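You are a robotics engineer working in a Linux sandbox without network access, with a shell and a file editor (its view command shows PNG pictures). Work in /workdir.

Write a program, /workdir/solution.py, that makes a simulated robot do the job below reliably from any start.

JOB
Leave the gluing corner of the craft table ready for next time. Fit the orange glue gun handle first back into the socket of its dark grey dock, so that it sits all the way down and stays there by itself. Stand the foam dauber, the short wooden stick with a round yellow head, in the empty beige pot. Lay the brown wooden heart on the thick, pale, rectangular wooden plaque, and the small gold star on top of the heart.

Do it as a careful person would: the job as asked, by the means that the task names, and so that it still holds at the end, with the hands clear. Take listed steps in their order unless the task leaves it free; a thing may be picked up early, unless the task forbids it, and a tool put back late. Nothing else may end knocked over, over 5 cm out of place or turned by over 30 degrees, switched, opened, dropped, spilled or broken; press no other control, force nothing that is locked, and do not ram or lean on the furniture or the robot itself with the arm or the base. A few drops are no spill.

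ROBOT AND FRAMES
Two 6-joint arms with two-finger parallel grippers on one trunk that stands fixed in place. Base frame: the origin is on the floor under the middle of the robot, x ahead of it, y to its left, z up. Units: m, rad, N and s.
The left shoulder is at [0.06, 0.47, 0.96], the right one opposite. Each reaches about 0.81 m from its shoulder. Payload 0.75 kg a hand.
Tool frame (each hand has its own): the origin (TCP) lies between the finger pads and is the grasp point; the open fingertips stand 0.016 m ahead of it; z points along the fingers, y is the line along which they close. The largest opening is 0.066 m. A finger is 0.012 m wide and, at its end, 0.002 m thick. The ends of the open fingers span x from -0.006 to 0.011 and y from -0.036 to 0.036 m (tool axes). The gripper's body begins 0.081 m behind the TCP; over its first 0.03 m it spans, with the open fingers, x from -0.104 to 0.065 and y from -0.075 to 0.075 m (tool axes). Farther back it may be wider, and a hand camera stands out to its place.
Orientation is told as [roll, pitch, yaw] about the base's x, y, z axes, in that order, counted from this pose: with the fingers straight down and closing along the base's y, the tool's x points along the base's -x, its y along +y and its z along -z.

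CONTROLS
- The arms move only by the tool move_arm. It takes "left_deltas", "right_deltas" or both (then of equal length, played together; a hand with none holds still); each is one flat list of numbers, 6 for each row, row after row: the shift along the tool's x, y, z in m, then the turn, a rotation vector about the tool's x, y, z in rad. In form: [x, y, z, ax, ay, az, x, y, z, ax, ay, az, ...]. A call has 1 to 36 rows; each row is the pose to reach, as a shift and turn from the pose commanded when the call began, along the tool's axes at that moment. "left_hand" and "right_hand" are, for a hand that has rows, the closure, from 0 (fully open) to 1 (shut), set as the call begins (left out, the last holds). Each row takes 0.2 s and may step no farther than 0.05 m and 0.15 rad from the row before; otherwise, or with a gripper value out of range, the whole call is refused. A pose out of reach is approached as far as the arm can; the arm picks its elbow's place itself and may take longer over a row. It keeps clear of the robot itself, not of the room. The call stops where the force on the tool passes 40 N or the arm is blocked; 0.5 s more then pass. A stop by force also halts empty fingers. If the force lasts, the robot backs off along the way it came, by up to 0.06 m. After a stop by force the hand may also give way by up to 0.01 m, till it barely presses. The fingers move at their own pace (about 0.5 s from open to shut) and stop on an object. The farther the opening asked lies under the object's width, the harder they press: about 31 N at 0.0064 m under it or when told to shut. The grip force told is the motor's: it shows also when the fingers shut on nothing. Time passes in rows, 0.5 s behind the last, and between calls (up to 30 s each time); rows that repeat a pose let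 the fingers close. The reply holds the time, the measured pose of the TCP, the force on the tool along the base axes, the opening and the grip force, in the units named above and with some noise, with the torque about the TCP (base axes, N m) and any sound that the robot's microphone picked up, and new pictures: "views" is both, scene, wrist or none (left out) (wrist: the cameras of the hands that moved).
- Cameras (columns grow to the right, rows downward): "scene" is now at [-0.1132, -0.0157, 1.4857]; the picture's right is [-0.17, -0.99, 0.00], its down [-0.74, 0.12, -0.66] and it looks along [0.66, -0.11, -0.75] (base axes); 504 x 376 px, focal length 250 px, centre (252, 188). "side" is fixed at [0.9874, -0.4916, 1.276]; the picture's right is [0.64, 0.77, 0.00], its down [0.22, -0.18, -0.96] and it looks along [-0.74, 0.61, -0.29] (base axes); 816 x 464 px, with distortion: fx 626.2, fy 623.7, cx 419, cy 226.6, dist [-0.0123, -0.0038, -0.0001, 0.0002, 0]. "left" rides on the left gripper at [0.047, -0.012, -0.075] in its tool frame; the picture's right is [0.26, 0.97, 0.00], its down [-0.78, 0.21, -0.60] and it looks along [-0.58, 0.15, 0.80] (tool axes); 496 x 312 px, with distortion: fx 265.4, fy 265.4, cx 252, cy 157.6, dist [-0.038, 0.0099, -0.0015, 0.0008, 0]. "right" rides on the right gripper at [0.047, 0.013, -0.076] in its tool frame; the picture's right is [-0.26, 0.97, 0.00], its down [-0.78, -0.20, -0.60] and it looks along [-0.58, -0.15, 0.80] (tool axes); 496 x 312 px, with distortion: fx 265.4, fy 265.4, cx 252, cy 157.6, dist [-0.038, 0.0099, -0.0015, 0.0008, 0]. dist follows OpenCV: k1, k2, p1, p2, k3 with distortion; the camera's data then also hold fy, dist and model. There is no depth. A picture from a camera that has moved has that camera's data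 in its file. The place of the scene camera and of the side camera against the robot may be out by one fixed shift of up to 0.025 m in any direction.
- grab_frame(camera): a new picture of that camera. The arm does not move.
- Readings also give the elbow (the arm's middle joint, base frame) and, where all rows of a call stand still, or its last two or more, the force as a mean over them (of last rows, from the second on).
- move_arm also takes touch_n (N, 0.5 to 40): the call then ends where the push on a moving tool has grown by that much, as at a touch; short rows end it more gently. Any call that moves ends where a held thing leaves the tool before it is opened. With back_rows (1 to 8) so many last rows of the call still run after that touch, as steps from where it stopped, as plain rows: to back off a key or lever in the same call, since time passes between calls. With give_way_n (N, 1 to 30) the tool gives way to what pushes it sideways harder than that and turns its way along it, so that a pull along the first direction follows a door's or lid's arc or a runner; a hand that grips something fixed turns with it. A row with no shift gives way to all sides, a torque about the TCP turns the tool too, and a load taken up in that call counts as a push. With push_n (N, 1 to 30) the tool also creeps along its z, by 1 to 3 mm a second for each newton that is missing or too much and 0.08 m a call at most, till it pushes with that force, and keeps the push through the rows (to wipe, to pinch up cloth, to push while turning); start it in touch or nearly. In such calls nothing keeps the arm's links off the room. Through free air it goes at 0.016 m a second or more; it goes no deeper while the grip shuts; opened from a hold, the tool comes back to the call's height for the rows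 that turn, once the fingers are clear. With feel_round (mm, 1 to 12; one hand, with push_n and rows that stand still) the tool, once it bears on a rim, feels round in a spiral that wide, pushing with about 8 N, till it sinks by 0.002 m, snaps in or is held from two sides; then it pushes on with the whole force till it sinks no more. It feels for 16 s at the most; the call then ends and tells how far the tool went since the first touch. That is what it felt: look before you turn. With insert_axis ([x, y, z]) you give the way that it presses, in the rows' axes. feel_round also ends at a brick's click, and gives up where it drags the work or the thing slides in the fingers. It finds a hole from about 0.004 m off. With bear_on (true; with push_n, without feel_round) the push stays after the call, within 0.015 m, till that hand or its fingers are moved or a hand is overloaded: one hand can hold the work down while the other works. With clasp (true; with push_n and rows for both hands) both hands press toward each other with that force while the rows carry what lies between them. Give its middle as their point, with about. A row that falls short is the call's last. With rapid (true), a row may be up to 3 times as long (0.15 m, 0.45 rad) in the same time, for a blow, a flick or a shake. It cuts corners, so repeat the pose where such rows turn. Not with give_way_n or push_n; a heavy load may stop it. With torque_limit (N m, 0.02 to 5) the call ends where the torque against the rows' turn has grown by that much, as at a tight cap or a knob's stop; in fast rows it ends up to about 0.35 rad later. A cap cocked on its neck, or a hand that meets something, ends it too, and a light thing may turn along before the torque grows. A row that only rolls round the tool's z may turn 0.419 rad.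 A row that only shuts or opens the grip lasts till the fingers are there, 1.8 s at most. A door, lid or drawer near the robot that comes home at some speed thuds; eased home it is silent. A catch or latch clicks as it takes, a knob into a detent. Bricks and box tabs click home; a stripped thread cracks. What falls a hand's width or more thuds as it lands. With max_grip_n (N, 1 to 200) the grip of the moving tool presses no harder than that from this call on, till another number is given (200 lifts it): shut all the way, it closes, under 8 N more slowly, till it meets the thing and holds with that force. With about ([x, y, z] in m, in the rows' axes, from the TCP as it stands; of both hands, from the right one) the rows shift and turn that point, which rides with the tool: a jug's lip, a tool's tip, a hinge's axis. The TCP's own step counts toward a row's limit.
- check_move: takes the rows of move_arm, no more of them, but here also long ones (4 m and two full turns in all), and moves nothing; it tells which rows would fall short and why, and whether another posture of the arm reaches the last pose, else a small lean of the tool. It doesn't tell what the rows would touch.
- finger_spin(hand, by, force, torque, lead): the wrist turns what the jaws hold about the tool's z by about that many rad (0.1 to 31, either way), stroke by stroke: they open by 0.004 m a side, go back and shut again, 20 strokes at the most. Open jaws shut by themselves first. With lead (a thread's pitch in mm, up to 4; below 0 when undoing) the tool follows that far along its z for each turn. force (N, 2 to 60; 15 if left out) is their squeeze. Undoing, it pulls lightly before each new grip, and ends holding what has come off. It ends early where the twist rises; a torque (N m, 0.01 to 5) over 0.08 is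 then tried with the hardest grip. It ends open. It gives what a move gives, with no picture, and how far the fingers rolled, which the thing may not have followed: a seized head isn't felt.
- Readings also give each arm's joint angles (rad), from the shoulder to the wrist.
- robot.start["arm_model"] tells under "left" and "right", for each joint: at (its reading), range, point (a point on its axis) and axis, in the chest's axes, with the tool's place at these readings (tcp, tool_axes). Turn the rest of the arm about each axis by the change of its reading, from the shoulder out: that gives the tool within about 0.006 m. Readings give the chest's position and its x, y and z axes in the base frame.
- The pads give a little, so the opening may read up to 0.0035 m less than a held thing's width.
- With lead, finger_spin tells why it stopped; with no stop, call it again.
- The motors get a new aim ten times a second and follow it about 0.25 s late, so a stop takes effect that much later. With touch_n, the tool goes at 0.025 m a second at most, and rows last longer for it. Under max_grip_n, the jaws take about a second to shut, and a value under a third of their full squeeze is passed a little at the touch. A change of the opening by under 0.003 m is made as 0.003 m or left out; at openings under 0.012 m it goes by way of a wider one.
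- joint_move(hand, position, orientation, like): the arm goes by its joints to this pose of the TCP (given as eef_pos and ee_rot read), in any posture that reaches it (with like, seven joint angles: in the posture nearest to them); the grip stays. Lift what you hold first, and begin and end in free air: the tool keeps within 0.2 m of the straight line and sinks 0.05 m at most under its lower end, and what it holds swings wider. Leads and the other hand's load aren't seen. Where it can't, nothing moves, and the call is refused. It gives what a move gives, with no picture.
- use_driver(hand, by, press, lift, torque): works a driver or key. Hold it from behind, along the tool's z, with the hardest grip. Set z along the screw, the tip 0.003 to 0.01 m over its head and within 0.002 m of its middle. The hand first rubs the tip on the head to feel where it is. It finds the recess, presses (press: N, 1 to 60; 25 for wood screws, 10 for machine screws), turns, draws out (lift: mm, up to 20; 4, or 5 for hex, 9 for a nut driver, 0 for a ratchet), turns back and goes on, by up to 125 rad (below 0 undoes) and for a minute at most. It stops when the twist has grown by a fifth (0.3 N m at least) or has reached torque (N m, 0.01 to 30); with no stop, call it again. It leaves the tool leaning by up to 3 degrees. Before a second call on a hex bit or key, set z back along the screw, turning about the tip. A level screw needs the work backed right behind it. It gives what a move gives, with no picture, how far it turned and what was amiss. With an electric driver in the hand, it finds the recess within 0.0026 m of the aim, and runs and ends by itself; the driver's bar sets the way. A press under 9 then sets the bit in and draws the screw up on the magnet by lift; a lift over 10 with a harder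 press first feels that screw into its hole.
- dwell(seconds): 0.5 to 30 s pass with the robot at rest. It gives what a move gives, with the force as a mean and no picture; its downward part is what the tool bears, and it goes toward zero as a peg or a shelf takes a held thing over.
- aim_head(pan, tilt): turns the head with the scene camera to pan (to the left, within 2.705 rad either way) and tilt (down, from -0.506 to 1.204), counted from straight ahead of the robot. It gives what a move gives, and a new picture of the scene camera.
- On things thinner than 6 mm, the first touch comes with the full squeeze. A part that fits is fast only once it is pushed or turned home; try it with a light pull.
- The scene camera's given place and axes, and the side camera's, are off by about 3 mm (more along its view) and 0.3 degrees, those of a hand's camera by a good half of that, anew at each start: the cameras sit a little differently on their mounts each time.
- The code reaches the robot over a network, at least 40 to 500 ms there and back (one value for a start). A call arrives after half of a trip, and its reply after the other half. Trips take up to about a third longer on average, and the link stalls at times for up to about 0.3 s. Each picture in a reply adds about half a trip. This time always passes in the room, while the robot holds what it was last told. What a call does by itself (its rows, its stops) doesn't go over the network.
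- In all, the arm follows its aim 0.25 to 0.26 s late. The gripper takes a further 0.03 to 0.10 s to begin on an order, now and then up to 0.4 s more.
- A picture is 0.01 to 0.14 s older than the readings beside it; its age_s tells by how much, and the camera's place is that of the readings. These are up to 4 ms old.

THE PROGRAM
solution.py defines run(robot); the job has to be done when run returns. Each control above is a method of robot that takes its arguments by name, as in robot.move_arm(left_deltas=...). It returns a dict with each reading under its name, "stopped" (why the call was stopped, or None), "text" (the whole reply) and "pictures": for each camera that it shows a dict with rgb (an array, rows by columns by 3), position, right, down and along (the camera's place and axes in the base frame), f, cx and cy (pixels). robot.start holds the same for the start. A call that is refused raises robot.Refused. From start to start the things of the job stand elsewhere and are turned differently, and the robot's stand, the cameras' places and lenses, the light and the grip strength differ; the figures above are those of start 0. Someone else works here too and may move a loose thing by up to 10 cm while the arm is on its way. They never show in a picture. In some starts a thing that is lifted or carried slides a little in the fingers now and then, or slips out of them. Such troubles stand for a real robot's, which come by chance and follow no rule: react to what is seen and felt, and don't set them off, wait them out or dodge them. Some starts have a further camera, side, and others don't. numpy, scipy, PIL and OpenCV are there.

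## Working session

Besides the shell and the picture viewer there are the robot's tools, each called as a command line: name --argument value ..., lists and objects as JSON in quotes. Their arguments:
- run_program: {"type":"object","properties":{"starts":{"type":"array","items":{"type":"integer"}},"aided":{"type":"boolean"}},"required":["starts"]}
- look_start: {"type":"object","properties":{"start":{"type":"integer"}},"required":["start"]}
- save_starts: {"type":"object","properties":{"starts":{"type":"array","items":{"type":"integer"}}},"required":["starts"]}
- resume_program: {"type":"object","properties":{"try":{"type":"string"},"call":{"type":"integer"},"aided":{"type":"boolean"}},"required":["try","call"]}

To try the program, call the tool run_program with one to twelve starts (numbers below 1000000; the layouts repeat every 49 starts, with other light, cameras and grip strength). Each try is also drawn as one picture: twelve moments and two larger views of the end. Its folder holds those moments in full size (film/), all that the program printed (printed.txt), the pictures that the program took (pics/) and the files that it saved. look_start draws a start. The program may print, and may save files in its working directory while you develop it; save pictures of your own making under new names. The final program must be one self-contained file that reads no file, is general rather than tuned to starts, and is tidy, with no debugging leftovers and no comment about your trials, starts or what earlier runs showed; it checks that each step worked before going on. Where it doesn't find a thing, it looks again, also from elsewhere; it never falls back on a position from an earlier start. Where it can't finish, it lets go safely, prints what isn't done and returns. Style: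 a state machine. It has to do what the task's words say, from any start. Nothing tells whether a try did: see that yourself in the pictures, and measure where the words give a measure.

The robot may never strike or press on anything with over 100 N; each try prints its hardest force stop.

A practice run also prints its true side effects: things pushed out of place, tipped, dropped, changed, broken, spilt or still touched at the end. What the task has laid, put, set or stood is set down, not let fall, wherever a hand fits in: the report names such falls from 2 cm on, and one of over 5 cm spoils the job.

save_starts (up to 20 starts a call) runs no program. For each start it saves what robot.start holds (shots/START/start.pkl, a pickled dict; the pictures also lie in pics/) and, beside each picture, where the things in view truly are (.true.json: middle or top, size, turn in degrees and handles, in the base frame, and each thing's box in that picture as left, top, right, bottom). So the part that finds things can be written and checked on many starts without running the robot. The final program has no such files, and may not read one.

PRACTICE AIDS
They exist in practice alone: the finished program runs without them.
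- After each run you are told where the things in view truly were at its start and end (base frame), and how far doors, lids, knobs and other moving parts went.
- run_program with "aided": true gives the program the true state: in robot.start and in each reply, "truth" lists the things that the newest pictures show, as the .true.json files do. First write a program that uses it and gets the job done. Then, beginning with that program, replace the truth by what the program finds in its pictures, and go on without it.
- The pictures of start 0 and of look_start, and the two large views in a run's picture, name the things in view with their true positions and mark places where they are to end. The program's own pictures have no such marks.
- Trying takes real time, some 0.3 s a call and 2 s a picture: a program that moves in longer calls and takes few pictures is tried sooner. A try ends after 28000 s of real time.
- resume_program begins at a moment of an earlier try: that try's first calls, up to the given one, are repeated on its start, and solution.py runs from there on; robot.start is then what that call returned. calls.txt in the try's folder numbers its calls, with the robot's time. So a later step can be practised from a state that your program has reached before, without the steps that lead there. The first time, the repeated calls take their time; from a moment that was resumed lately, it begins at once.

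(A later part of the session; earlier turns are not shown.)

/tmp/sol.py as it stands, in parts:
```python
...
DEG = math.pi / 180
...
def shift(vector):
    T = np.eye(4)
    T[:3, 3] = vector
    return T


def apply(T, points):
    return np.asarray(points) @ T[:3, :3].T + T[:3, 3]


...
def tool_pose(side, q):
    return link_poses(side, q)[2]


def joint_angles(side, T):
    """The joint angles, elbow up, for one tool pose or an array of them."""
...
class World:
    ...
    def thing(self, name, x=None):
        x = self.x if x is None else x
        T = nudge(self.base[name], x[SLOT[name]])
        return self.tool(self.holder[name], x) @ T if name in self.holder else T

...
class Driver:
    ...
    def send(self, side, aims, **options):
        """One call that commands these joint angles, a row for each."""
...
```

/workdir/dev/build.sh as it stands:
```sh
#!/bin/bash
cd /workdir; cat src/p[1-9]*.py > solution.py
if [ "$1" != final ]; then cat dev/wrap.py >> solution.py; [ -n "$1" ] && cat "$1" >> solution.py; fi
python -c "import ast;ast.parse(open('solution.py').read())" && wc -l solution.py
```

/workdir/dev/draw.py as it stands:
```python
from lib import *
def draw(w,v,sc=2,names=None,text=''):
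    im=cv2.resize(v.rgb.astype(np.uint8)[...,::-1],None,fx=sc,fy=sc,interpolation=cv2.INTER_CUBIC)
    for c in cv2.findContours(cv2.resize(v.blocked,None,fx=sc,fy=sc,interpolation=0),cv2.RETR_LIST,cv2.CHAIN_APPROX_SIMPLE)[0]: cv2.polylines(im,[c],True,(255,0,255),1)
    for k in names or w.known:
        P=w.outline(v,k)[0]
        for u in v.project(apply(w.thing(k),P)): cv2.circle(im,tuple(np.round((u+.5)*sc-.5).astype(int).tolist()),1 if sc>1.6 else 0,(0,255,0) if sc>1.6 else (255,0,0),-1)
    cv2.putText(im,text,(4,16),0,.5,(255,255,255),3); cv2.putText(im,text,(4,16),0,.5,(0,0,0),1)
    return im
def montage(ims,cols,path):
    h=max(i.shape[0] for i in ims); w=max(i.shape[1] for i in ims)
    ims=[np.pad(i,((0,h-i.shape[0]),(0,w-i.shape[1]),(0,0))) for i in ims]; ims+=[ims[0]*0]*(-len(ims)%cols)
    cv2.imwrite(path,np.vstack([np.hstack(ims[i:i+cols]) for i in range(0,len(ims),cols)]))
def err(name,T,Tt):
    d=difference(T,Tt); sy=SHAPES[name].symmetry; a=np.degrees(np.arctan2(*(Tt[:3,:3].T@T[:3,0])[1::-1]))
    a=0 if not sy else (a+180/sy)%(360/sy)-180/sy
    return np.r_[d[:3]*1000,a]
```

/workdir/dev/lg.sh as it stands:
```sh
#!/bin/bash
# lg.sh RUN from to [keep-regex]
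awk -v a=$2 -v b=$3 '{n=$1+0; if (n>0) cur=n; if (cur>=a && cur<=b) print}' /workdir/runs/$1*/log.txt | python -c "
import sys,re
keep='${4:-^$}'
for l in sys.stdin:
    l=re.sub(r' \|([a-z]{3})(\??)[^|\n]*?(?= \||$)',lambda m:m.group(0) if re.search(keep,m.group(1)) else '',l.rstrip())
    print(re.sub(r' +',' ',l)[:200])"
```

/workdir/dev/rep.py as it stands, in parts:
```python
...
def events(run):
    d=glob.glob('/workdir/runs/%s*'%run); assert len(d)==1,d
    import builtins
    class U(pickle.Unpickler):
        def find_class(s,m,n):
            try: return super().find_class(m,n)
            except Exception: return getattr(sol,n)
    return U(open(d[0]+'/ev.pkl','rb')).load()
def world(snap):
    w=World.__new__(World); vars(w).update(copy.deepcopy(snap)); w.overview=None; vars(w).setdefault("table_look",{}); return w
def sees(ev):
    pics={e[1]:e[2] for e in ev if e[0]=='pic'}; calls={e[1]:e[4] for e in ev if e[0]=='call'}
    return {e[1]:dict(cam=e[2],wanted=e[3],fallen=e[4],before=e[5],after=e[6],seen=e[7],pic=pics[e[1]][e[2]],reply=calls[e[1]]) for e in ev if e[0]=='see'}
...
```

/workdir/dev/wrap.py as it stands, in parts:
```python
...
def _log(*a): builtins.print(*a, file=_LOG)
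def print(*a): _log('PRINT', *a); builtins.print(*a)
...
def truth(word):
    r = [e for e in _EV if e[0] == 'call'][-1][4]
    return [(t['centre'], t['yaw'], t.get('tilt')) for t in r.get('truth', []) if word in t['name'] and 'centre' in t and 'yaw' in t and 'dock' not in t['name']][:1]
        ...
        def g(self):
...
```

```bash
cd /workdir; f(){ dev/lg.sh $1 $2 $3 "$4" | grep -vE "^ ?[0-9]+ (t[0-9]+ [lr] to|SEE)" | cut -c1-200; }; f 017_start16 0 200; cat dev/tr.py
```

```text
drop plan 16 ('gun', 2, 18)
SURVEY (0s)
PLAN (58s)
 leg gun right relay to [440. 45. 860.] z-axis [0. 0. 1.] tilt 46 at [ 1. 1.4 121.8] roll -24 q [0.55, 0.63, 1.09, 0.56, 0.79, -1.43]
REACH (63s) gun
GRIP (86s) gun
 19 fingers right -> 37.4 force 32.9 ([0.573, -0.052, 0.929], -179.0, 2)
CARRY (92s) gun
LOWER (104s) gun
RELEASE (141s) gun
 35 fingers right -> 65.9 force 0.1 ([0.441, 0.058, 0.928], -170.0, 0)
PLAN (153s) gun
 leg gun left tilt 46 at [ 19. -1.4 121.8] roll -24 q [-0.57, 0.53, 1.27, -0.83, 1.19, 0.92]
REACH (153s) gun
GRIP (177s) gun
 49 fingers left -> 37.7 force 32.7 ([0.439, 0.058, 0.929], -169.0, 1)
CARRY (183s) gun
 DROP
 truth ([0.394, 0.184, 0.878], 144.0, 89)
PRINT CARRY: the gun has slipped out
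RECOVER (194s) gun
 56 fingers left -> 65.9 force 0.0 ([0.394, 0.184, 0.878], 144.0, 89)
PLAN (201s) gun
SEARCH (201s) gun
PLAN (252s) gun
 push left [[ 0. 0. -1000. ]
 [ 287.9 163.8 884.7]] [50.8 21. 0. ]
PUSH (269s) gun
 64 fingers left -> 0.0 force 23.8 ([0.394, 0.184, 0.878], 144.0, 89)
PLAN (333s) gun
SEARCH (333s) gun
PLAN (337s) gun
 push left [[ 0. 0. -1000. ]
 [ 444.8 111.1 885.2]] [-21. 50.8 0. ]
PUSH (352s) gun
 74 fingers left -> 0.0 force 24.7 ([0.425, 0.198, 0.878], 143.0, 89)
PLAN (413s) gun
SEARCH (413s) gun
PLAN (422s) gun
 leg gun left relay to [440. 70. 860.] z-axis [0. 0. 1.] tilt 17 at [-33.3 -1.4 119. ] roll 14 q [-0.84, 0.17, 1.99, 0.29, 0.79, 1.11]
REACH (425s) gun
GRIP (490s) gun
 92 fingers left -> 36.6 force 32.8 ([0.423, 0.211, 0.878], 143.0, 89)
CARRY (497s) gun
LOWER (515s) gun
RELEASE (551s) gun
 108 fingers left -> 65.5 force 0.1 ([0.436, 0.07, 0.928], -59.0, 0)
PLAN (562s) gun
 leg gun left tilt 51 at [ 23.5 0.2 117.6] roll 12 q [-1.14, 0.62, 1.18, 0.91, 1.38, 1.17]
REACH (562s) gun
GRIP (597s) gun
 125 fingers left -> 36.6 force 33.1 ([0.436, 0.07, 0.928], -59.0, 0)
CARRY (603s) gun
LOWER (610s) gun
RELEASE (643s) gun
 141 fingers left -> 65.5 force 0.0 ([0.617, 0.1, 0.944], -89.0, 0)
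PLAN (655s) gun
INSPECT (655s) gun
FINISH (668s) gun
PRINT Not done: the foam dauber in the pot; the heart on the plaque; the star on the heart.
END dock [619. 91.8 859.7] yaw 179 tilt 0.2
END gun [621.1 92.4 875.9] yaw 180 tilt 0.2
END heart [371. 17.9 859.8] yaw -177 tilt 0.3
END pot [358.9 113.2 860.1] yaw 15 tilt 0.1
END dauber [467.7 -6.5 860.3] yaw -5 tilt 0.2
END plaque [ 412.1 -159.8 859.7] yaw 99 tilt 0.1
END star [ 483.8 -101.3 859.8] yaw 47 tilt 0.1
# tr.py RUN word from to : truth changes of a thing
from rep import *
ev=events(sys.argv[1]); last=None
for e in ev:
    if e[0]=='call' and int(sys.argv[3])<=e[1]<=int(sys.argv[4]):
        t=[(t['centre'],t.get('yaw'),t.get('tilt')) for t in e[4].get('truth',[]) if t['name']=={'dauber':'foam dauber','gun':'glue gun','heart':'wooden heart','star':'star charm','pot':'stir stick pot','plaque':'pine plaque'}[sys.argv[2]]]
        if t and t!=last: print(e[1],t[0]); last=t
```

```bash
cd /workdir; cat > /tmp/x2.py <<'E'

RESUME = ('016_start9', 26)
def ONLY(job):
    w, d = job.world, job.driver
    for i in range(14):
        q = joint_angles('right', shift(0.005 * Z) @ tool_pose('right', d.aim['right']))
        try: r = d.send('right', [q])
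        except Setback as e: print(e)
        r = [e for e in _EV if e[0] == 'call'][-1][4]
        _log(i, np.array(r['right_eef_pos']) * 1000, 'w %.1f' % (r['right_grip_width'] * 1000), r['right_finger_force'], truth('glue gun'), r['text'][-200:] if r['stopped'] else '')
        if r['right_grip_width'] < 0.01: break
E
dev/build.sh /tmp/x2.py; cd dev; python - <<'E'
from rep import *
ev=events('017_start16'); last=None
for e in ev:
    if e[0]=='call':
        t=[(t['name'][-4:],t['centre']) for t in e[4].get('truth',[]) if 'seal rack' in t['name'] or t['name'] in('glue gun','stir stick pot')]
        if t!=last and 50<e[1]<100: print(e[1],t)
        last=t
E
```

```text
2191 solution.py
52 [(' gun', [0.466, 0.077, 0.972]), (' pot', [0.367, 0.129, 0.9]), ('rack', [0.42, 0.27, 0.867])]
53 [(' gun', [0.394, 0.184, 0.878]), (' pot', [0.363, 0.118, 0.901]), ('rack', [0.423, 0.319, 0.867])]
54 [(' gun', [0.394, 0.184, 0.878]), (' pot', [0.361, 0.118, 0.9]), ('rack', [0.423, 0.319, 0.867])]
68 [(' gun', [0.425, 0.198, 0.878]), (' pot', [0.361, 0.118, 0.9]), ('rack', [0.423, 0.319, 0.867])]
78 [(' gun', [0.423, 0.21, 0.878]), (' pot', [0.361, 0.118, 0.9]), ('rack', [0.423, 0.319, 0.867])]
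92 [(' gun', [0.423, 0.211, 0.878]), (' pot', [0.361, 0.118, 0.9]), ('rack', [0.423, 0.32, 0.867])]
93 [(' gun', [0.422, 0.211, 0.911]), (' pot', [0.361, 0.118, 0.9]), ('rack', [0.423, 0.32, 0.867])]
95 [(' gun', [0.313, 0.123, 1.076]), (' pot', [0.361, 0.118, 0.9]), ('rack', [0.423, 0.32, 0.867])]
96 [(' gun', [0.447, 0.064, 0.96]), (' pot', [0.361, 0.118, 0.9]), ('rack', [0.423, 0.32, 0.867])]
97 [(' gun', [0.447, 0.063, 0.961]), (' pot', [0.361, 0.118, 0.9]), ('rack', [0.423, 0.32, 0.867])]
98 [(' gun', [0.447, 0.063, 0.96]), (' pot', [0.361, 0.118, 0.9]), ('rack', [0.423, 0.32, 0.867])]
99 [(' gun', [0.448, 0.063, 0.96]), (' pot', [0.361, 0.118, 0.9]), ('rack', [0.423, 0.32, 0.867])]
```

resume_program --try "016_start9" --call 26 --aided true

```text
start 9: the program ran to its end; ended at 101 s after 14 calls; force stops 0; side effects: glue gun is still touched; picture: runs/018_start9/film.png
truly, at the start (base frame, m): glue gun middle [0.57, -0.054, 0.928], turned 180.0 degrees; glue dock top [0.62, 0.1, 0.876], turned -90.0 degrees; foam dauber middle [0.442, 0.032, 0.91], turned 107.0 degrees; stir stick pot middle [0.364, 0.178, 0.9], turned -32.0 degrees; wooden heart middle [0.354, -0.013, 0.865], turned 99.0 degrees; pine plaque middle [0.395, -0.153, 0.867], turned 7.0 degrees; star charm middle [0.515, -0.143, 0.862], turned 5.0 degrees; gold foil seal middle [0.36, 0.27, 0.874], turned 180.0 degrees; gold foil seal middle [0.42, 0.27, 0.874], turned 180.0 degrees; foil seal rack middle [0.42, 0.27, 0.867], turned 180.0 degrees; gold foil seal middle [0.48, 0.27, 0.874], turned 180.0 degrees; glue gun trigger middle [0.57, -0.028, 0.938], turned to -0.0 degrees (shut 0.0, open 15.0); glue gun dock power switch middle [0.56, 0.141, 0.879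], slid to 0.0 (shut 0.0, open 0.012); glue gun dock middle [0.58, 0.1, 0.881], turned -90.0 degrees; seal embosser lever middle [0.39, 0.515, 0.993], turned to -0.0 degrees (shut 0.0, open 55.0)
truly, at the end (base frame, m): glue gun middle [0.578, -0.058, 0.975], turned -177.0 degrees; glue dock top [0.62, 0.1, 0.876], turned -90.0 degrees; foam dauber middle [0.442, 0.032, 0.91], turned 107.0 degrees; stir stick pot middle [0.364, 0.178, 0.9], turned -32.0 degrees; wooden heart middle [0.354, -0.013, 0.865], turned 99.0 degrees; pine plaque middle [0.395, -0.153, 0.867], turned 7.0 degrees; star charm middle [0.515, -0.143, 0.862], turned 5.0 degrees; glue gun trigger middle [0.577, -0.032, 0.985], turned to -0.0 degrees (shut 0.0, open 15.0); seal embosser lever middle [0.39, 0.515, 0.993], turned to -0.0 degrees (shut 0.0, open 55.0); glue gun dock middle [0.58, 0.1, 0.881], turned -90.0 degrees; glue gun dock power switch middle [0.56, 0.141, 0.879], slid to 0.0 (shut 0.0, open 0.012); glue gun dock cord middle [0.779, 0.037, 0.918]; glue gun dock plug middle [0.85, 0.02, 0.878], turned 180.0 degrees; seal embosser middle [0.39, 0.47, 0.888], turned 0.0 degrees; greeting card middle [0.637, 0.235, 0.874], turned 180.0 degrees; greeting card middle [0.74, 0.235, 0.874], turned 180.0 degrees
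truly, parts that move: glue gun trigger turns from 0 (shut) to 15 (open) degrees: -0 at the start, -0 to -0 on the way, -0 at the end; glue gun dock power switch slides from 0 (shut) to 12 (open) mm: 0 at the start, 0 to 0 on the way, 0 at the end; seal embosser lever turns from 0 (shut) to 55 (open) degrees: -0 at the start, -0 to -0 on the way, -0 at the end
calls 40 real 104s
```

```bash
cd /workdir; head -16 runs/018_start9/log.txt | cut -c1-160; dev/lg.sh 017_start14 38 44 gun; dev/lg.sh 017_start18 0 300 | grep -vE "^ ?[0-9]+ (t[0-9]+ [lr] to|SEE)" | cut -c1-170 | head -60
```

```text
0 [571.8 -64.4 992.2] w 37.3 32.9 [([0.573, -0.053, 0.929], -179.0, 3)] 
1 [571.6 -64.8 993.2] w 37.3 32.9 [([0.572, -0.054, 0.93], -179.0, 3)] 
2 [571.7 -64.4 998. ] w 37.3 33.1 [([0.573, -0.053, 0.935], -179.0, 3)] 
3 [ 572.3  -64.1 1003.6] w 37.3 32.4 [([0.574, -0.053, 0.941], -179.0, 3)] 
4 [ 572.7  -64.  1009. ] w 38.6 0.0 [([0.572, -0.059, 0.93], -177.0, 6)] 
5 [ 572.6  -64.2 1011.7] w 34.3 32.9 [([0.576, -0.059, 0.931], -177.0, 5)] 
6 [ 573.1  -64.2 1016.9] w 34.3 33.2 [([0.576, -0.059, 0.937], -177.0, 5)] 
7 [ 572.5  -64.1 1019.1] w 34.3 33.1 [([0.576, -0.059, 0.939], -177.0, 5)] 
8 [ 572.8  -64.2 1026.1] w 34.3 32.9 [([0.576, -0.059, 0.946], -177.0, 5)] 
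9 [ 572.4  -64.2 1029.5] w 34.3 32.8 [([0.576, -0.059, 0.949], -177.0, 5)] 
10 [ 572.9  -64.4 1036.2] w 34.3 33.5 [([0.577, -0.059, 0.956], -177.0, 5)] 
11 [ 573.1  -64.3 1044.6] w 34.3 32.5 [([0.577, -0.059, 0.965], -177.0, 4)] 
12 [ 573.3  -64.  1050.1] w 34.3 32.9 [([0.578, -0.058, 0.97], -177.0, 4)] 
13 [ 573.1  -63.9 1054.8] w 34.3 33.2 [([0.578, -0.058, 0.975], -177.0, 5)] 
END dock [619.3  96.9 859.9] yaw 180 tilt 0.1
END gun [568.9 -64.  860.1] yaw 93 tilt 0.3
 38 t133 r to [560.2 -71.6 987.9] err [ 1.8 0.4 -1.9] 0.3deg F [-8 -7 1] w 65.9
 39 t135 r to [562.4 -68. 983.9] err [0.8 0.5 1.8] 0.7deg F [-3 -4 3] w 65.9
GRIP (177s) gun
 40 fingers right -> 37.6 force 32.1 ([0.567, -0.054, 0.929], -176.0, 1)
 STOPPED stopped in row 11 (right hand): the held thing left the tool; the commanded pose is now the measured one
 41 t141 r to [ 558.1 -66.3 1017.6] err [-3.4 0.5 -5.8] 0.8deg F [3 2 2] w 0.0
PRINT GRIP: the right arm was stopped: stopped in row 11 (right hand): the held thing left the tool; the commanded pose is now the measured one
RECOVER (184s) gun
 42 fingers right -> 65.7 force 0.0 ([0.552, -0.062, 0.93], -178.0, 10)
 43 t147 r to [ 519.8 -103.1 1104. ] err [-2.3 0.6 0.8] 0.3deg F [21 14 5] w 65.9
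PLAN (191s) gun
SEARCH (191s) gun
 44 t153 r to [ 299.8 -473. 1200.2] err [-4.7 -3.2 4.8] 1.6deg F [11 1 10] w 65.9
drop plan 18 ('dauber', 1, 16)
SURVEY (0s)
PLAN (54s)
SEARCH (54s)
PLAN (58s)
 leg dauber left tilt 10 at [ 1. 1.7 94.4] roll -0 q [-0.82, 0.25, 1.61, 0.17, 1.33, -1.88]
REACH (63s) dauber
GRIP (84s) dauber
 21 fingers left -> 14.3 force 33.4 ([0.361, 0.191, 0.91], 50.0, 1)
CARRY (90s) dauber
 DROP
 truth ([0.463, 0.19, 0.88], 71.0, 87)
PRINT CARRY: the dauber has slipped out
RECOVER (98s) dauber
 28 fingers left -> 34.0 force 0.0 ([0.463, 0.19, 0.88], 71.0, 87)
PLAN (103s) dauber
SEARCH (103s) dauber
PLAN (119s) dauber
 leg dauber left relay to [520.2 100.2 880.3] z-axis [-0.7 -0.7 -0.1] tilt 19 at [-9.1 -2.4 56.4] roll 15 q [-0.73, 0.51, 1.44, 0.35, 1.13, -0.54]
REACH (138s) dauber
GRIP (167s) dauber
 42 fingers left -> 14.6 force 32.9 ([0.463, 0.191, 0.88], 71.0, 87)
CARRY (173s) dauber
LOWER (183s) dauber
RELEASE (213s) dauber
 58 fingers left -> 33.5 force 0.2 ([0.479, 0.072, 0.874], -48.0, 97)
PLAN (244s) dauber
 leg dauber right relay to [440. 70. 860.] z-axis [0. 0. 1.] tilt 38 at [-6.7 -0. 88.4] roll -0 q [0.97, 0.74, 1.19, -0.28, 0.59, 0.43]
REACH (255s) dauber
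PLAN (293s) dauber
SEARCH (293s) dauber
PLAN (368s) dauber
 leg dauber right relay to [440. 70. 860.] z-axis [0. 0. 1.] tilt 36 at [-6.7 -0. 88.4] roll -2 q [0.98, 0.75, 1.16, -0.3, 0.64, 0.42]
REACH (376s) dauber
GRIP (421s) dauber
 112 fingers right -> 14.4 force 32.9 ([0.485, 0.067, 0.874], -50.0, 97)
 STOPPED stopped in row 12 (right hand): the held thing left the tool; the commanded pose is now the measured one
PRINT GRIP: the right arm was stopped: stopped in row 12 (right hand): the held thing left the tool; the commanded pose is now the measured one
RECOVER (429s) dauber
 114 fingers right -> 34.0 force 0.1 ([0.473, 0.057, 0.874], -48.0, 97)
PLAN (434s) dauber
SEARCH (434s) dauber
PLAN (455s) dauber
 leg dauber right relay to [527. 41.3 880.3] z-axis [-0.9 -0.5 -0.1] tilt 37 at [-9.3 -0. 56.9] roll -0 q [0.95, 0.79, 1.09, -0.21, 0.64, 0.33]
REACH (467s) dauber
GRIP (507s) dauber
 129 fingers right -> 14.4 force 33.7 ([0.474, 0.057, 0.874], -48.0, 97)
CARRY (514s) dauber
LOWER (520s) dauber
RELEASE (554s) dauber
 144 fingers right -> 34.3 force 0.0 ([0.485, 0.021, 0.874], -61.0, 97)
PLAN (566s) dauber
 leg dauber right relay to [440. 70. 860.] z-axis [0. 0. 1.] tilt 38 at [-6.3 0. 62.1] roll 0 q [0.94, 0.71, 1.24, -0.43, 0.61, -2.47]
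REACH (571s) dauber
GRIP (600s) dauber
 159 fingers right -> 14.6 force 33.2 ([0.485, 0.021, 0.874], -61.0, 97)
CARRY (607s) dauber
LOWER (619s) dauber
RELEASE (647s) dauber
 175 fingers right -> 34.2 force 0.0 ([0.443, 0.073, 0.91], -165.0, 0)
```

```bash
cd /workdir; dev/lg.sh 017_start15 30 156 'gun|doc' | grep -vE "SEE right|r to" | awk '/^CARRY/{n++} n>=2' | cut -c1-170 | head -64; dev/lg.sh 017_start15 0 156 | grep -E "leg|fingers"
```

```text
CARRY (435s) gun
 106 SEE left 1.0s |doc 16 75 99 d0.1,0.0 |GUN 69 76 63 d1.6,1.2
 107 t350 l to [ 567.7 109.7 1043.8] err [-1.6 0.5 -0.8] 0.2deg F [-17 7 -2] w 36.5
LOWER (449s) gun
 110 SEE left 0.7s |DOC 17 76 99 d0.1,0.0 |GUN 66 76 62 d0.2,0.4
 111 t360 l to [ 569.1 107.1 1040.8] err [ 0.1 -1.6 2.7] 0.6deg F [2 1 4] w 36.5
 113 SEE left 0.7s |DOC 16 83 99 d0.1,0.0 |GUN 68 72 60 d0.4,0.3
 114 t366 l to [ 569.8 108.8 1029.7] err [0.2 0.4 0.5] 0.4deg F [2 0 3] w 36.5
 116 SEE left 0.8s |DOC 18 84 99 d0.0,0.0 |GUN 70 62 50 d0.8,0.4
 117 t372 l to [ 569.3 105.7 1020.6] err [-0.1 -1.9 10.7] 1.1deg F [0 0 8] w 36.5
PRINT LOWER: the gun has caught on the rim
RECOVER (485s) gun
 118 t375 l to [ 567.8 103.1 1040.1] err [-1.5 -2.7 -2.9] 0.6deg F [ 3 -1 -12] w 36.5
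CARRY (491s) gun
 120 SEE left 0.8s |doc? 14 76 59 d0.0,0.0 |GUN 69 67 60 d1.1,1.4
 121 t384 l to [ 569.2 107.7 1043.9] err [-0.4 -0.2 -0.4] 0.3deg F [ -1 -1 -10] w 36.5
LOWER (505s) gun
 124 SEE left 0.6s |DOC 17 68 59 d0.1,0.0 |GUN 69 71 59 d0.5,0.5
 125 t395 l to [ 571.4 108.7 1042.9] err [2.2 1.1 4.8] 0.5deg F [2 1 4] w 36.5
 126 t397 l to [ 568.2 106.9 1037.3] err [-1.1 -0.7 -0.9] 0.3deg F [ 2 -1 4] w 36.5
 128 SEE left 0.9s |DOC 17 87 99 d0.1,0.0 |GUN 69 71 58 d0.3,0.2
 129 t402 l to [ 568.9 105.3 1029.3] err [-0.5 -1.9 0.1] 0.1deg F [1 1 3] w 36.5
 131 SEE left 0.2s |DOC 18 82 99 d0.1,0.0 |GUN 65 79 57 d0.2,0.3
 132 t407 l to [ 568.7 104.7 1020.7] err [-0.8 -2.4 10.8] 1.5deg F [-6 2 6] w 36.5
PRINT LOWER: the gun has caught on the rim
RECOVER (541s) gun
 133 t411 l to [ 569.2 105.5 1043.2] err [0.6 0.7 0.4] 0.3deg F [ 2 0 -12] w 36.5
CARRY (546s) gun
 135 SEE left 0.9s |doc 14 69 59 d0.1,0.0 |GUN 70 65 57 d0.4,0.7
 136 t420 l to [ 568. 105.9 1045.8] err [-0.9 -1.5 1.8] 0.5deg F [ 7 -4 -10] w 36.5
LOWER (559s) gun
 139 SEE left 0.2s |DOC 17 72 59 d0.1,0.0 |GUN 67 82 57 d0.8,0.5
 140 t431 l to [ 567.2 107.3 1039.5] err [-1.4 -0.1 1.6] 0.3deg F [2 1 3] w 36.5
 142 SEE left 0.4s |DOC 18 83 99 d0.1,0.0 |GUN 70 73 59 d0.4,0.4
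 143 t436 l to [ 568.5 106.9 1028. ] err [-0.5 -0.5 -0.8] 0.2deg F [1 0 3] w 36.5
 145 SEE left 0.7s |DOC 18 84 99 d0.1,0.0 |GUN 67 76 57 d0.8,0.5
 146 t441 l to [ 569.1 105.9 1008.7] err [-0.3 -1.2 -1.1] 0.2deg F [ 1 -1 3] w 36.5
 147 t444 l to [569.6 105.9 996.3] err [ 0.2 -1.2 2.6] 0.5deg F [ 1 -1 4] w 36.5
RELEASE (594s) gun
 148 fingers left -> 65.5 force 0.0 ([0.615, 0.099, 0.944], -92.0, 0)
 149 t449 l to [ 553.4 133.5 1016.7] err [-0.8 -1.8 9.2] 1.1deg F [ 17 -10 -5] w 65.5
 150 t452 l to [ 519.5 203.7 1038.2] err [0.6 1.4 5. ] 0.4deg F [15 -7 -4] w 65.5
 151 SEE left 0.1s |doc 39 73 99 d0.1,0.0 |GUN 79 84 90 d1.1,1.8
PLAN (607s) gun
INSPECT (607s) gun
 155 t466 l to [ 307.1 472.9 1190.7] err [ 2.5 3. -5.2] 1.2deg F [-10 1 -11] w 65.5
 156 SEE scene 0.8s |DOC 88 84 93 d0.2,0.0 |GUN 99 82 94 d0.2,0.1 |HEA 99 94 99 d0.4,0.0 |POT 95 71 99 d0.1,0.0 |DAU 99 78 99 d0.6,0.1 |PLA 99 76 99 d0.9,0.1 |STA 99 83 9
FINISH (621s) gun
PRINT Not done: the foam dauber in the pot; the heart on the plaque; the star on the heart.
END dock [616.9 100.2 859.6] yaw -180 tilt 0.2
END gun [618.5 97.2 876.1] yaw 178 tilt 0.5
END heart [342.9 53.8 860.2] yaw -20 tilt 0.2
END pot [380.5 148.1 860.3] yaw 1 tilt 0.2
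END dauber [315. 138.5 860.2] yaw 16 tilt 0.1
END plaque [ 401.1 -125.5 859.5] yaw 129 tilt 0.3
END star [504.5 -44.2 860. ] yaw 14 tilt 0.0
 leg gun right relay to [440. -55. 860.] z-axis [0. 0. 1.] tilt 46 at [ 1. 1.4 121.8] roll -24 q [0.56, 0.65, 1.06, 0.56, 0.8, -1.43]
 22 fingers right -> 37.2 force 32.6 ([0.574, -0.053, 0.929], -180.0, 3)
 29 fingers right -> 65.8 force 0.1 ([0.482, -0.049, 0.885], -121.0, 87)
 leg gun left tilt 31 at [ 47.9 -2.8 119.5] roll 14 q [-0.83, 0.64, 1.31, -0.32, 0.71, 1.1]
 89 fingers left -> 36.5 force 33.0 ([0.484, -0.051, 0.885], -122.0, 87)
 148 fingers left -> 65.5 force 0.0 ([0.615, 0.099, 0.944], -92.0, 0)
```

```bash
cd /workdir/dev; cat > rel.py <<'E'
# rel.py RUN thing support calls.. : estimated against true offset of thing from support
from rep import *
ev=events(sys.argv[1]); S=sees(ev); a,b=sys.argv[2:4]
for n in map(int,sys.argv[4:]):
    s=S[n]; w=world(s['after']); T={t['name']:t for t in s['reply']['truth']}; g=T.get(NAMES[a]); E=w.thing(a)
    sup=T.get(NAMES[b]); c=np.array(sup.get('centre',sup.get('top'))) if sup else None
    print(n,s['cam'],'est off',((apply(E,{'gun':(.0065,0,.0685)}.get(a,(0,0,0)))-w.thing(b)[:3,3])*1000).round(1),'yaw %.1f'%(math.atan2(E[1,0],E[0,0])/DEG+90),'zaxis',(E[:2,2]/DEG).round(1),'| true',g and sup and ((np.array(g['centre'])-np.r_[c[:2],.86])*1000).round(),g and (g['yaw'],g.get('tilt')))
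E
python rel.py 017_start15 gun dock 109 110 112 113 115 116 127 128 130 131 144 145; S=1 C=3 python rep.py 017_start15 115 116 130 131 144 145; cd ..; dev/lg.sh 017_start15 29 90 gun | grep -E "SEE|^[A-Z]" | cut -c1-70 | tr '\n' ';'
```

```text
109 right est off [ -7.5   0.4 133. ] yaw 268.9 zaxis [0.2 0.1] | true [ -6.   3. 133.] (-95.0, 3)
110 left est off [ -7.2   0.5 133. ] yaw 269.1 zaxis [0.4 0.2] | true [ -6.   3. 133.] (-95.0, 3)
112 right est off [ -6.8  -1.8 128.9] yaw 269.1 zaxis [0. 1.] | true [ -5.   0. 128.] (-94.0, 3)
113 left est off [ -7.2  -1.8 128.1] yaw 269.2 zaxis [-0.   0.7] | true [ -5.   0. 128.] (-94.0, 3)
115 right est off [ -6.9   0.2 118. ] yaw 269.2 zaxis [-0.1  0.9] | true [ -4.   3. 117.] (-94.0, 3)
116 left est off [ -6.8   0.6 117. ] yaw 269.5 zaxis [-0.1  0.6] | true [ -5.   3. 117.] (-94.0, 3)
127 right est off [ -8.1  -1.  125.1] yaw 269.5 zaxis [0.3 0.6] | true [ -6.   1. 125.] (-93.0, 2)
128 left est off [ -8.7  -0.8 124.3] yaw 269.5 zaxis [0.2 0.4] | true [ -6.   1. 124.] (-93.0, 2)
130 right est off [ -7.7  -1.6 117. ] yaw 269.7 zaxis [0.1 0.3] | true [ -5.   0. 116.] (-93.0, 2)
131 left est off [ -7.7  -1.6 116.2] yaw -90.0 zaxis [0.1 0.1] | true [ -5.   0. 116.] (-93.0, 2)
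144 right est off [ -7.4  -0.1 116.5] yaw 269.6 zaxis [-0.   0.6] | true [ -5.   2. 116.] (-93.0, 2)
145 left est off [ -7.7   0.  115.4] yaw 269.9 zaxis [-0.2  0.2] | true [ -5.   2. 115.] (-93.0, 2)
PLAN (114s) gun;SEARCH (114s) gun; 33 SEE scene 18.5s |DOC 99 86 98 d0.1,0.0 |GUN 99 82 93 new [541.3 -6; 35 SEE right 1.1s |GUN 94 77 92 d5.8,1.3;PLAN (158s) gun;SEARCH (158s) gun; 37 SEE right 1.1s |gun 70 81 99 d0.6,0.1 |STA? 89 19 24 d0.3,0.0; 39 SEE right 1.3s |gun 99 64 81 d1.4,0.4 |STA? 99 25 70 d0.9,0.1; 42 SEE right 0.2s |gun 77 53 80 d0.5,0.3 |STA? 0 0 0 d0.3,0.0; 45 SEE scene 0.9s |DOC 99 86 98 d0.1,0.0 |GUN 99 78 95 d0.1,0.0 |HEA ; 47 SEE left 1.2s |gun 91 76 98 d0.5,0.2 |STA 99 51 81 d44.0,53.9; 50 SEE right 1.9s |gun 99 72 98 d0.4,0.1 |STA? 91 24 27 d0.3,0.0; 53 SEE right 0.2s |gun 76 60 81 d0.1,0.1 |STA? 0 0 0 d0.1,0.0; 55 SEE right 0.9s |gun 89 74 77 d0.3,0.1; 58 SEE left 1.2s |gun 99 81 99 d0.1,0.0; 61 SEE right 1.2s |gun 99 76 99 d0.2,0.1; 64 SEE left 1.5s |gun 73 74 99 d0.2,0.1; 67 SEE right 1.7s |gun 64 73 96 d0.0,0.1; 70 SEE left 1.4s |gun 99 81 87 d0.1,0.0; 72 SEE left 1.8s |gun 17 76 99 d1.0,0.1; 74 SEE left 1.5s |gun? 15 65 99 d0.1,0.0; 77 SEE right 0.8s |gun 20 96 99 d0.3,0.0; 80 SEE left 0.9s;PLAN (329s) gun;REACH (333s) gun; 82 SEE left 7.7s |GUN 78 71 82 d0.1,0.1; 84 SEE left 0.1s |GUN 78 78 99 d0.1,0.0; 86 SEE left 0.1s |GUN 82 88 99 d0.1,0.0;GRIP (372s) gun;CARRY (379s) gun;
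```

```bash
cd /workdir; ls; ls src dev; wc -l src/*; cat dev/build.sh
```

```text
dev
pics
runs
shots
solution.py
src
start0
dev:
base_exp.py
build.sh
col.py
col2.py
crop.py
draw.py
dry.py
e30.py
e31.py
e32.py
ed.py
err0.py
err1.py
exp1.py
exp2.py
fake.py
fing.py
fing2.py
fit0.py
fm.pkl
fr.py
fr0.py
fr1.py
fr2.py
fr3.py
fr4.py
g.pkl
gt.py
hand0.py
hr.py
hr2.py
kin.py
lag5.py
lag6.py
lag7.py
lg.sh
lib.py
mont.py
plan0.py
plan1.py
plan2.py
plan3.py
plan4.py
rel.py
rep.py
rt.py
sceneT.pkl
st1.py
st2.py
summ.py
t1.py
tr.py
up1.py
up2.py
vis0.py
vis1.py
watchdog.py
why.py
wrap.py
x_drop.py
x_flat.py
x_heart.py
x_res.py

src:
p1_geometry.py
p2_shapes.py
p3_pictures.py
p4_world.py
p5_planning.py
p6_motion.py
p7_job.py
   201 src/p1_geometry.py
   311 src/p2_shapes.py
   205 src/p3_pictures.py
   463 src/p4_world.py
   363 src/p5_planning.py
   146 src/p6_motion.py
   394 src/p7_job.py
  2083 total
#!/bin/bash
cd /workdir; cat src/p[1-9]*.py > solution.py
if [ "$1" != final ]; then cat dev/wrap.py >> solution.py; [ -n "$1" ] && cat "$1" >> solution.py; fi
python -c "import ast;ast.parse(open('solution.py').read())" && wc -l solution.py
```

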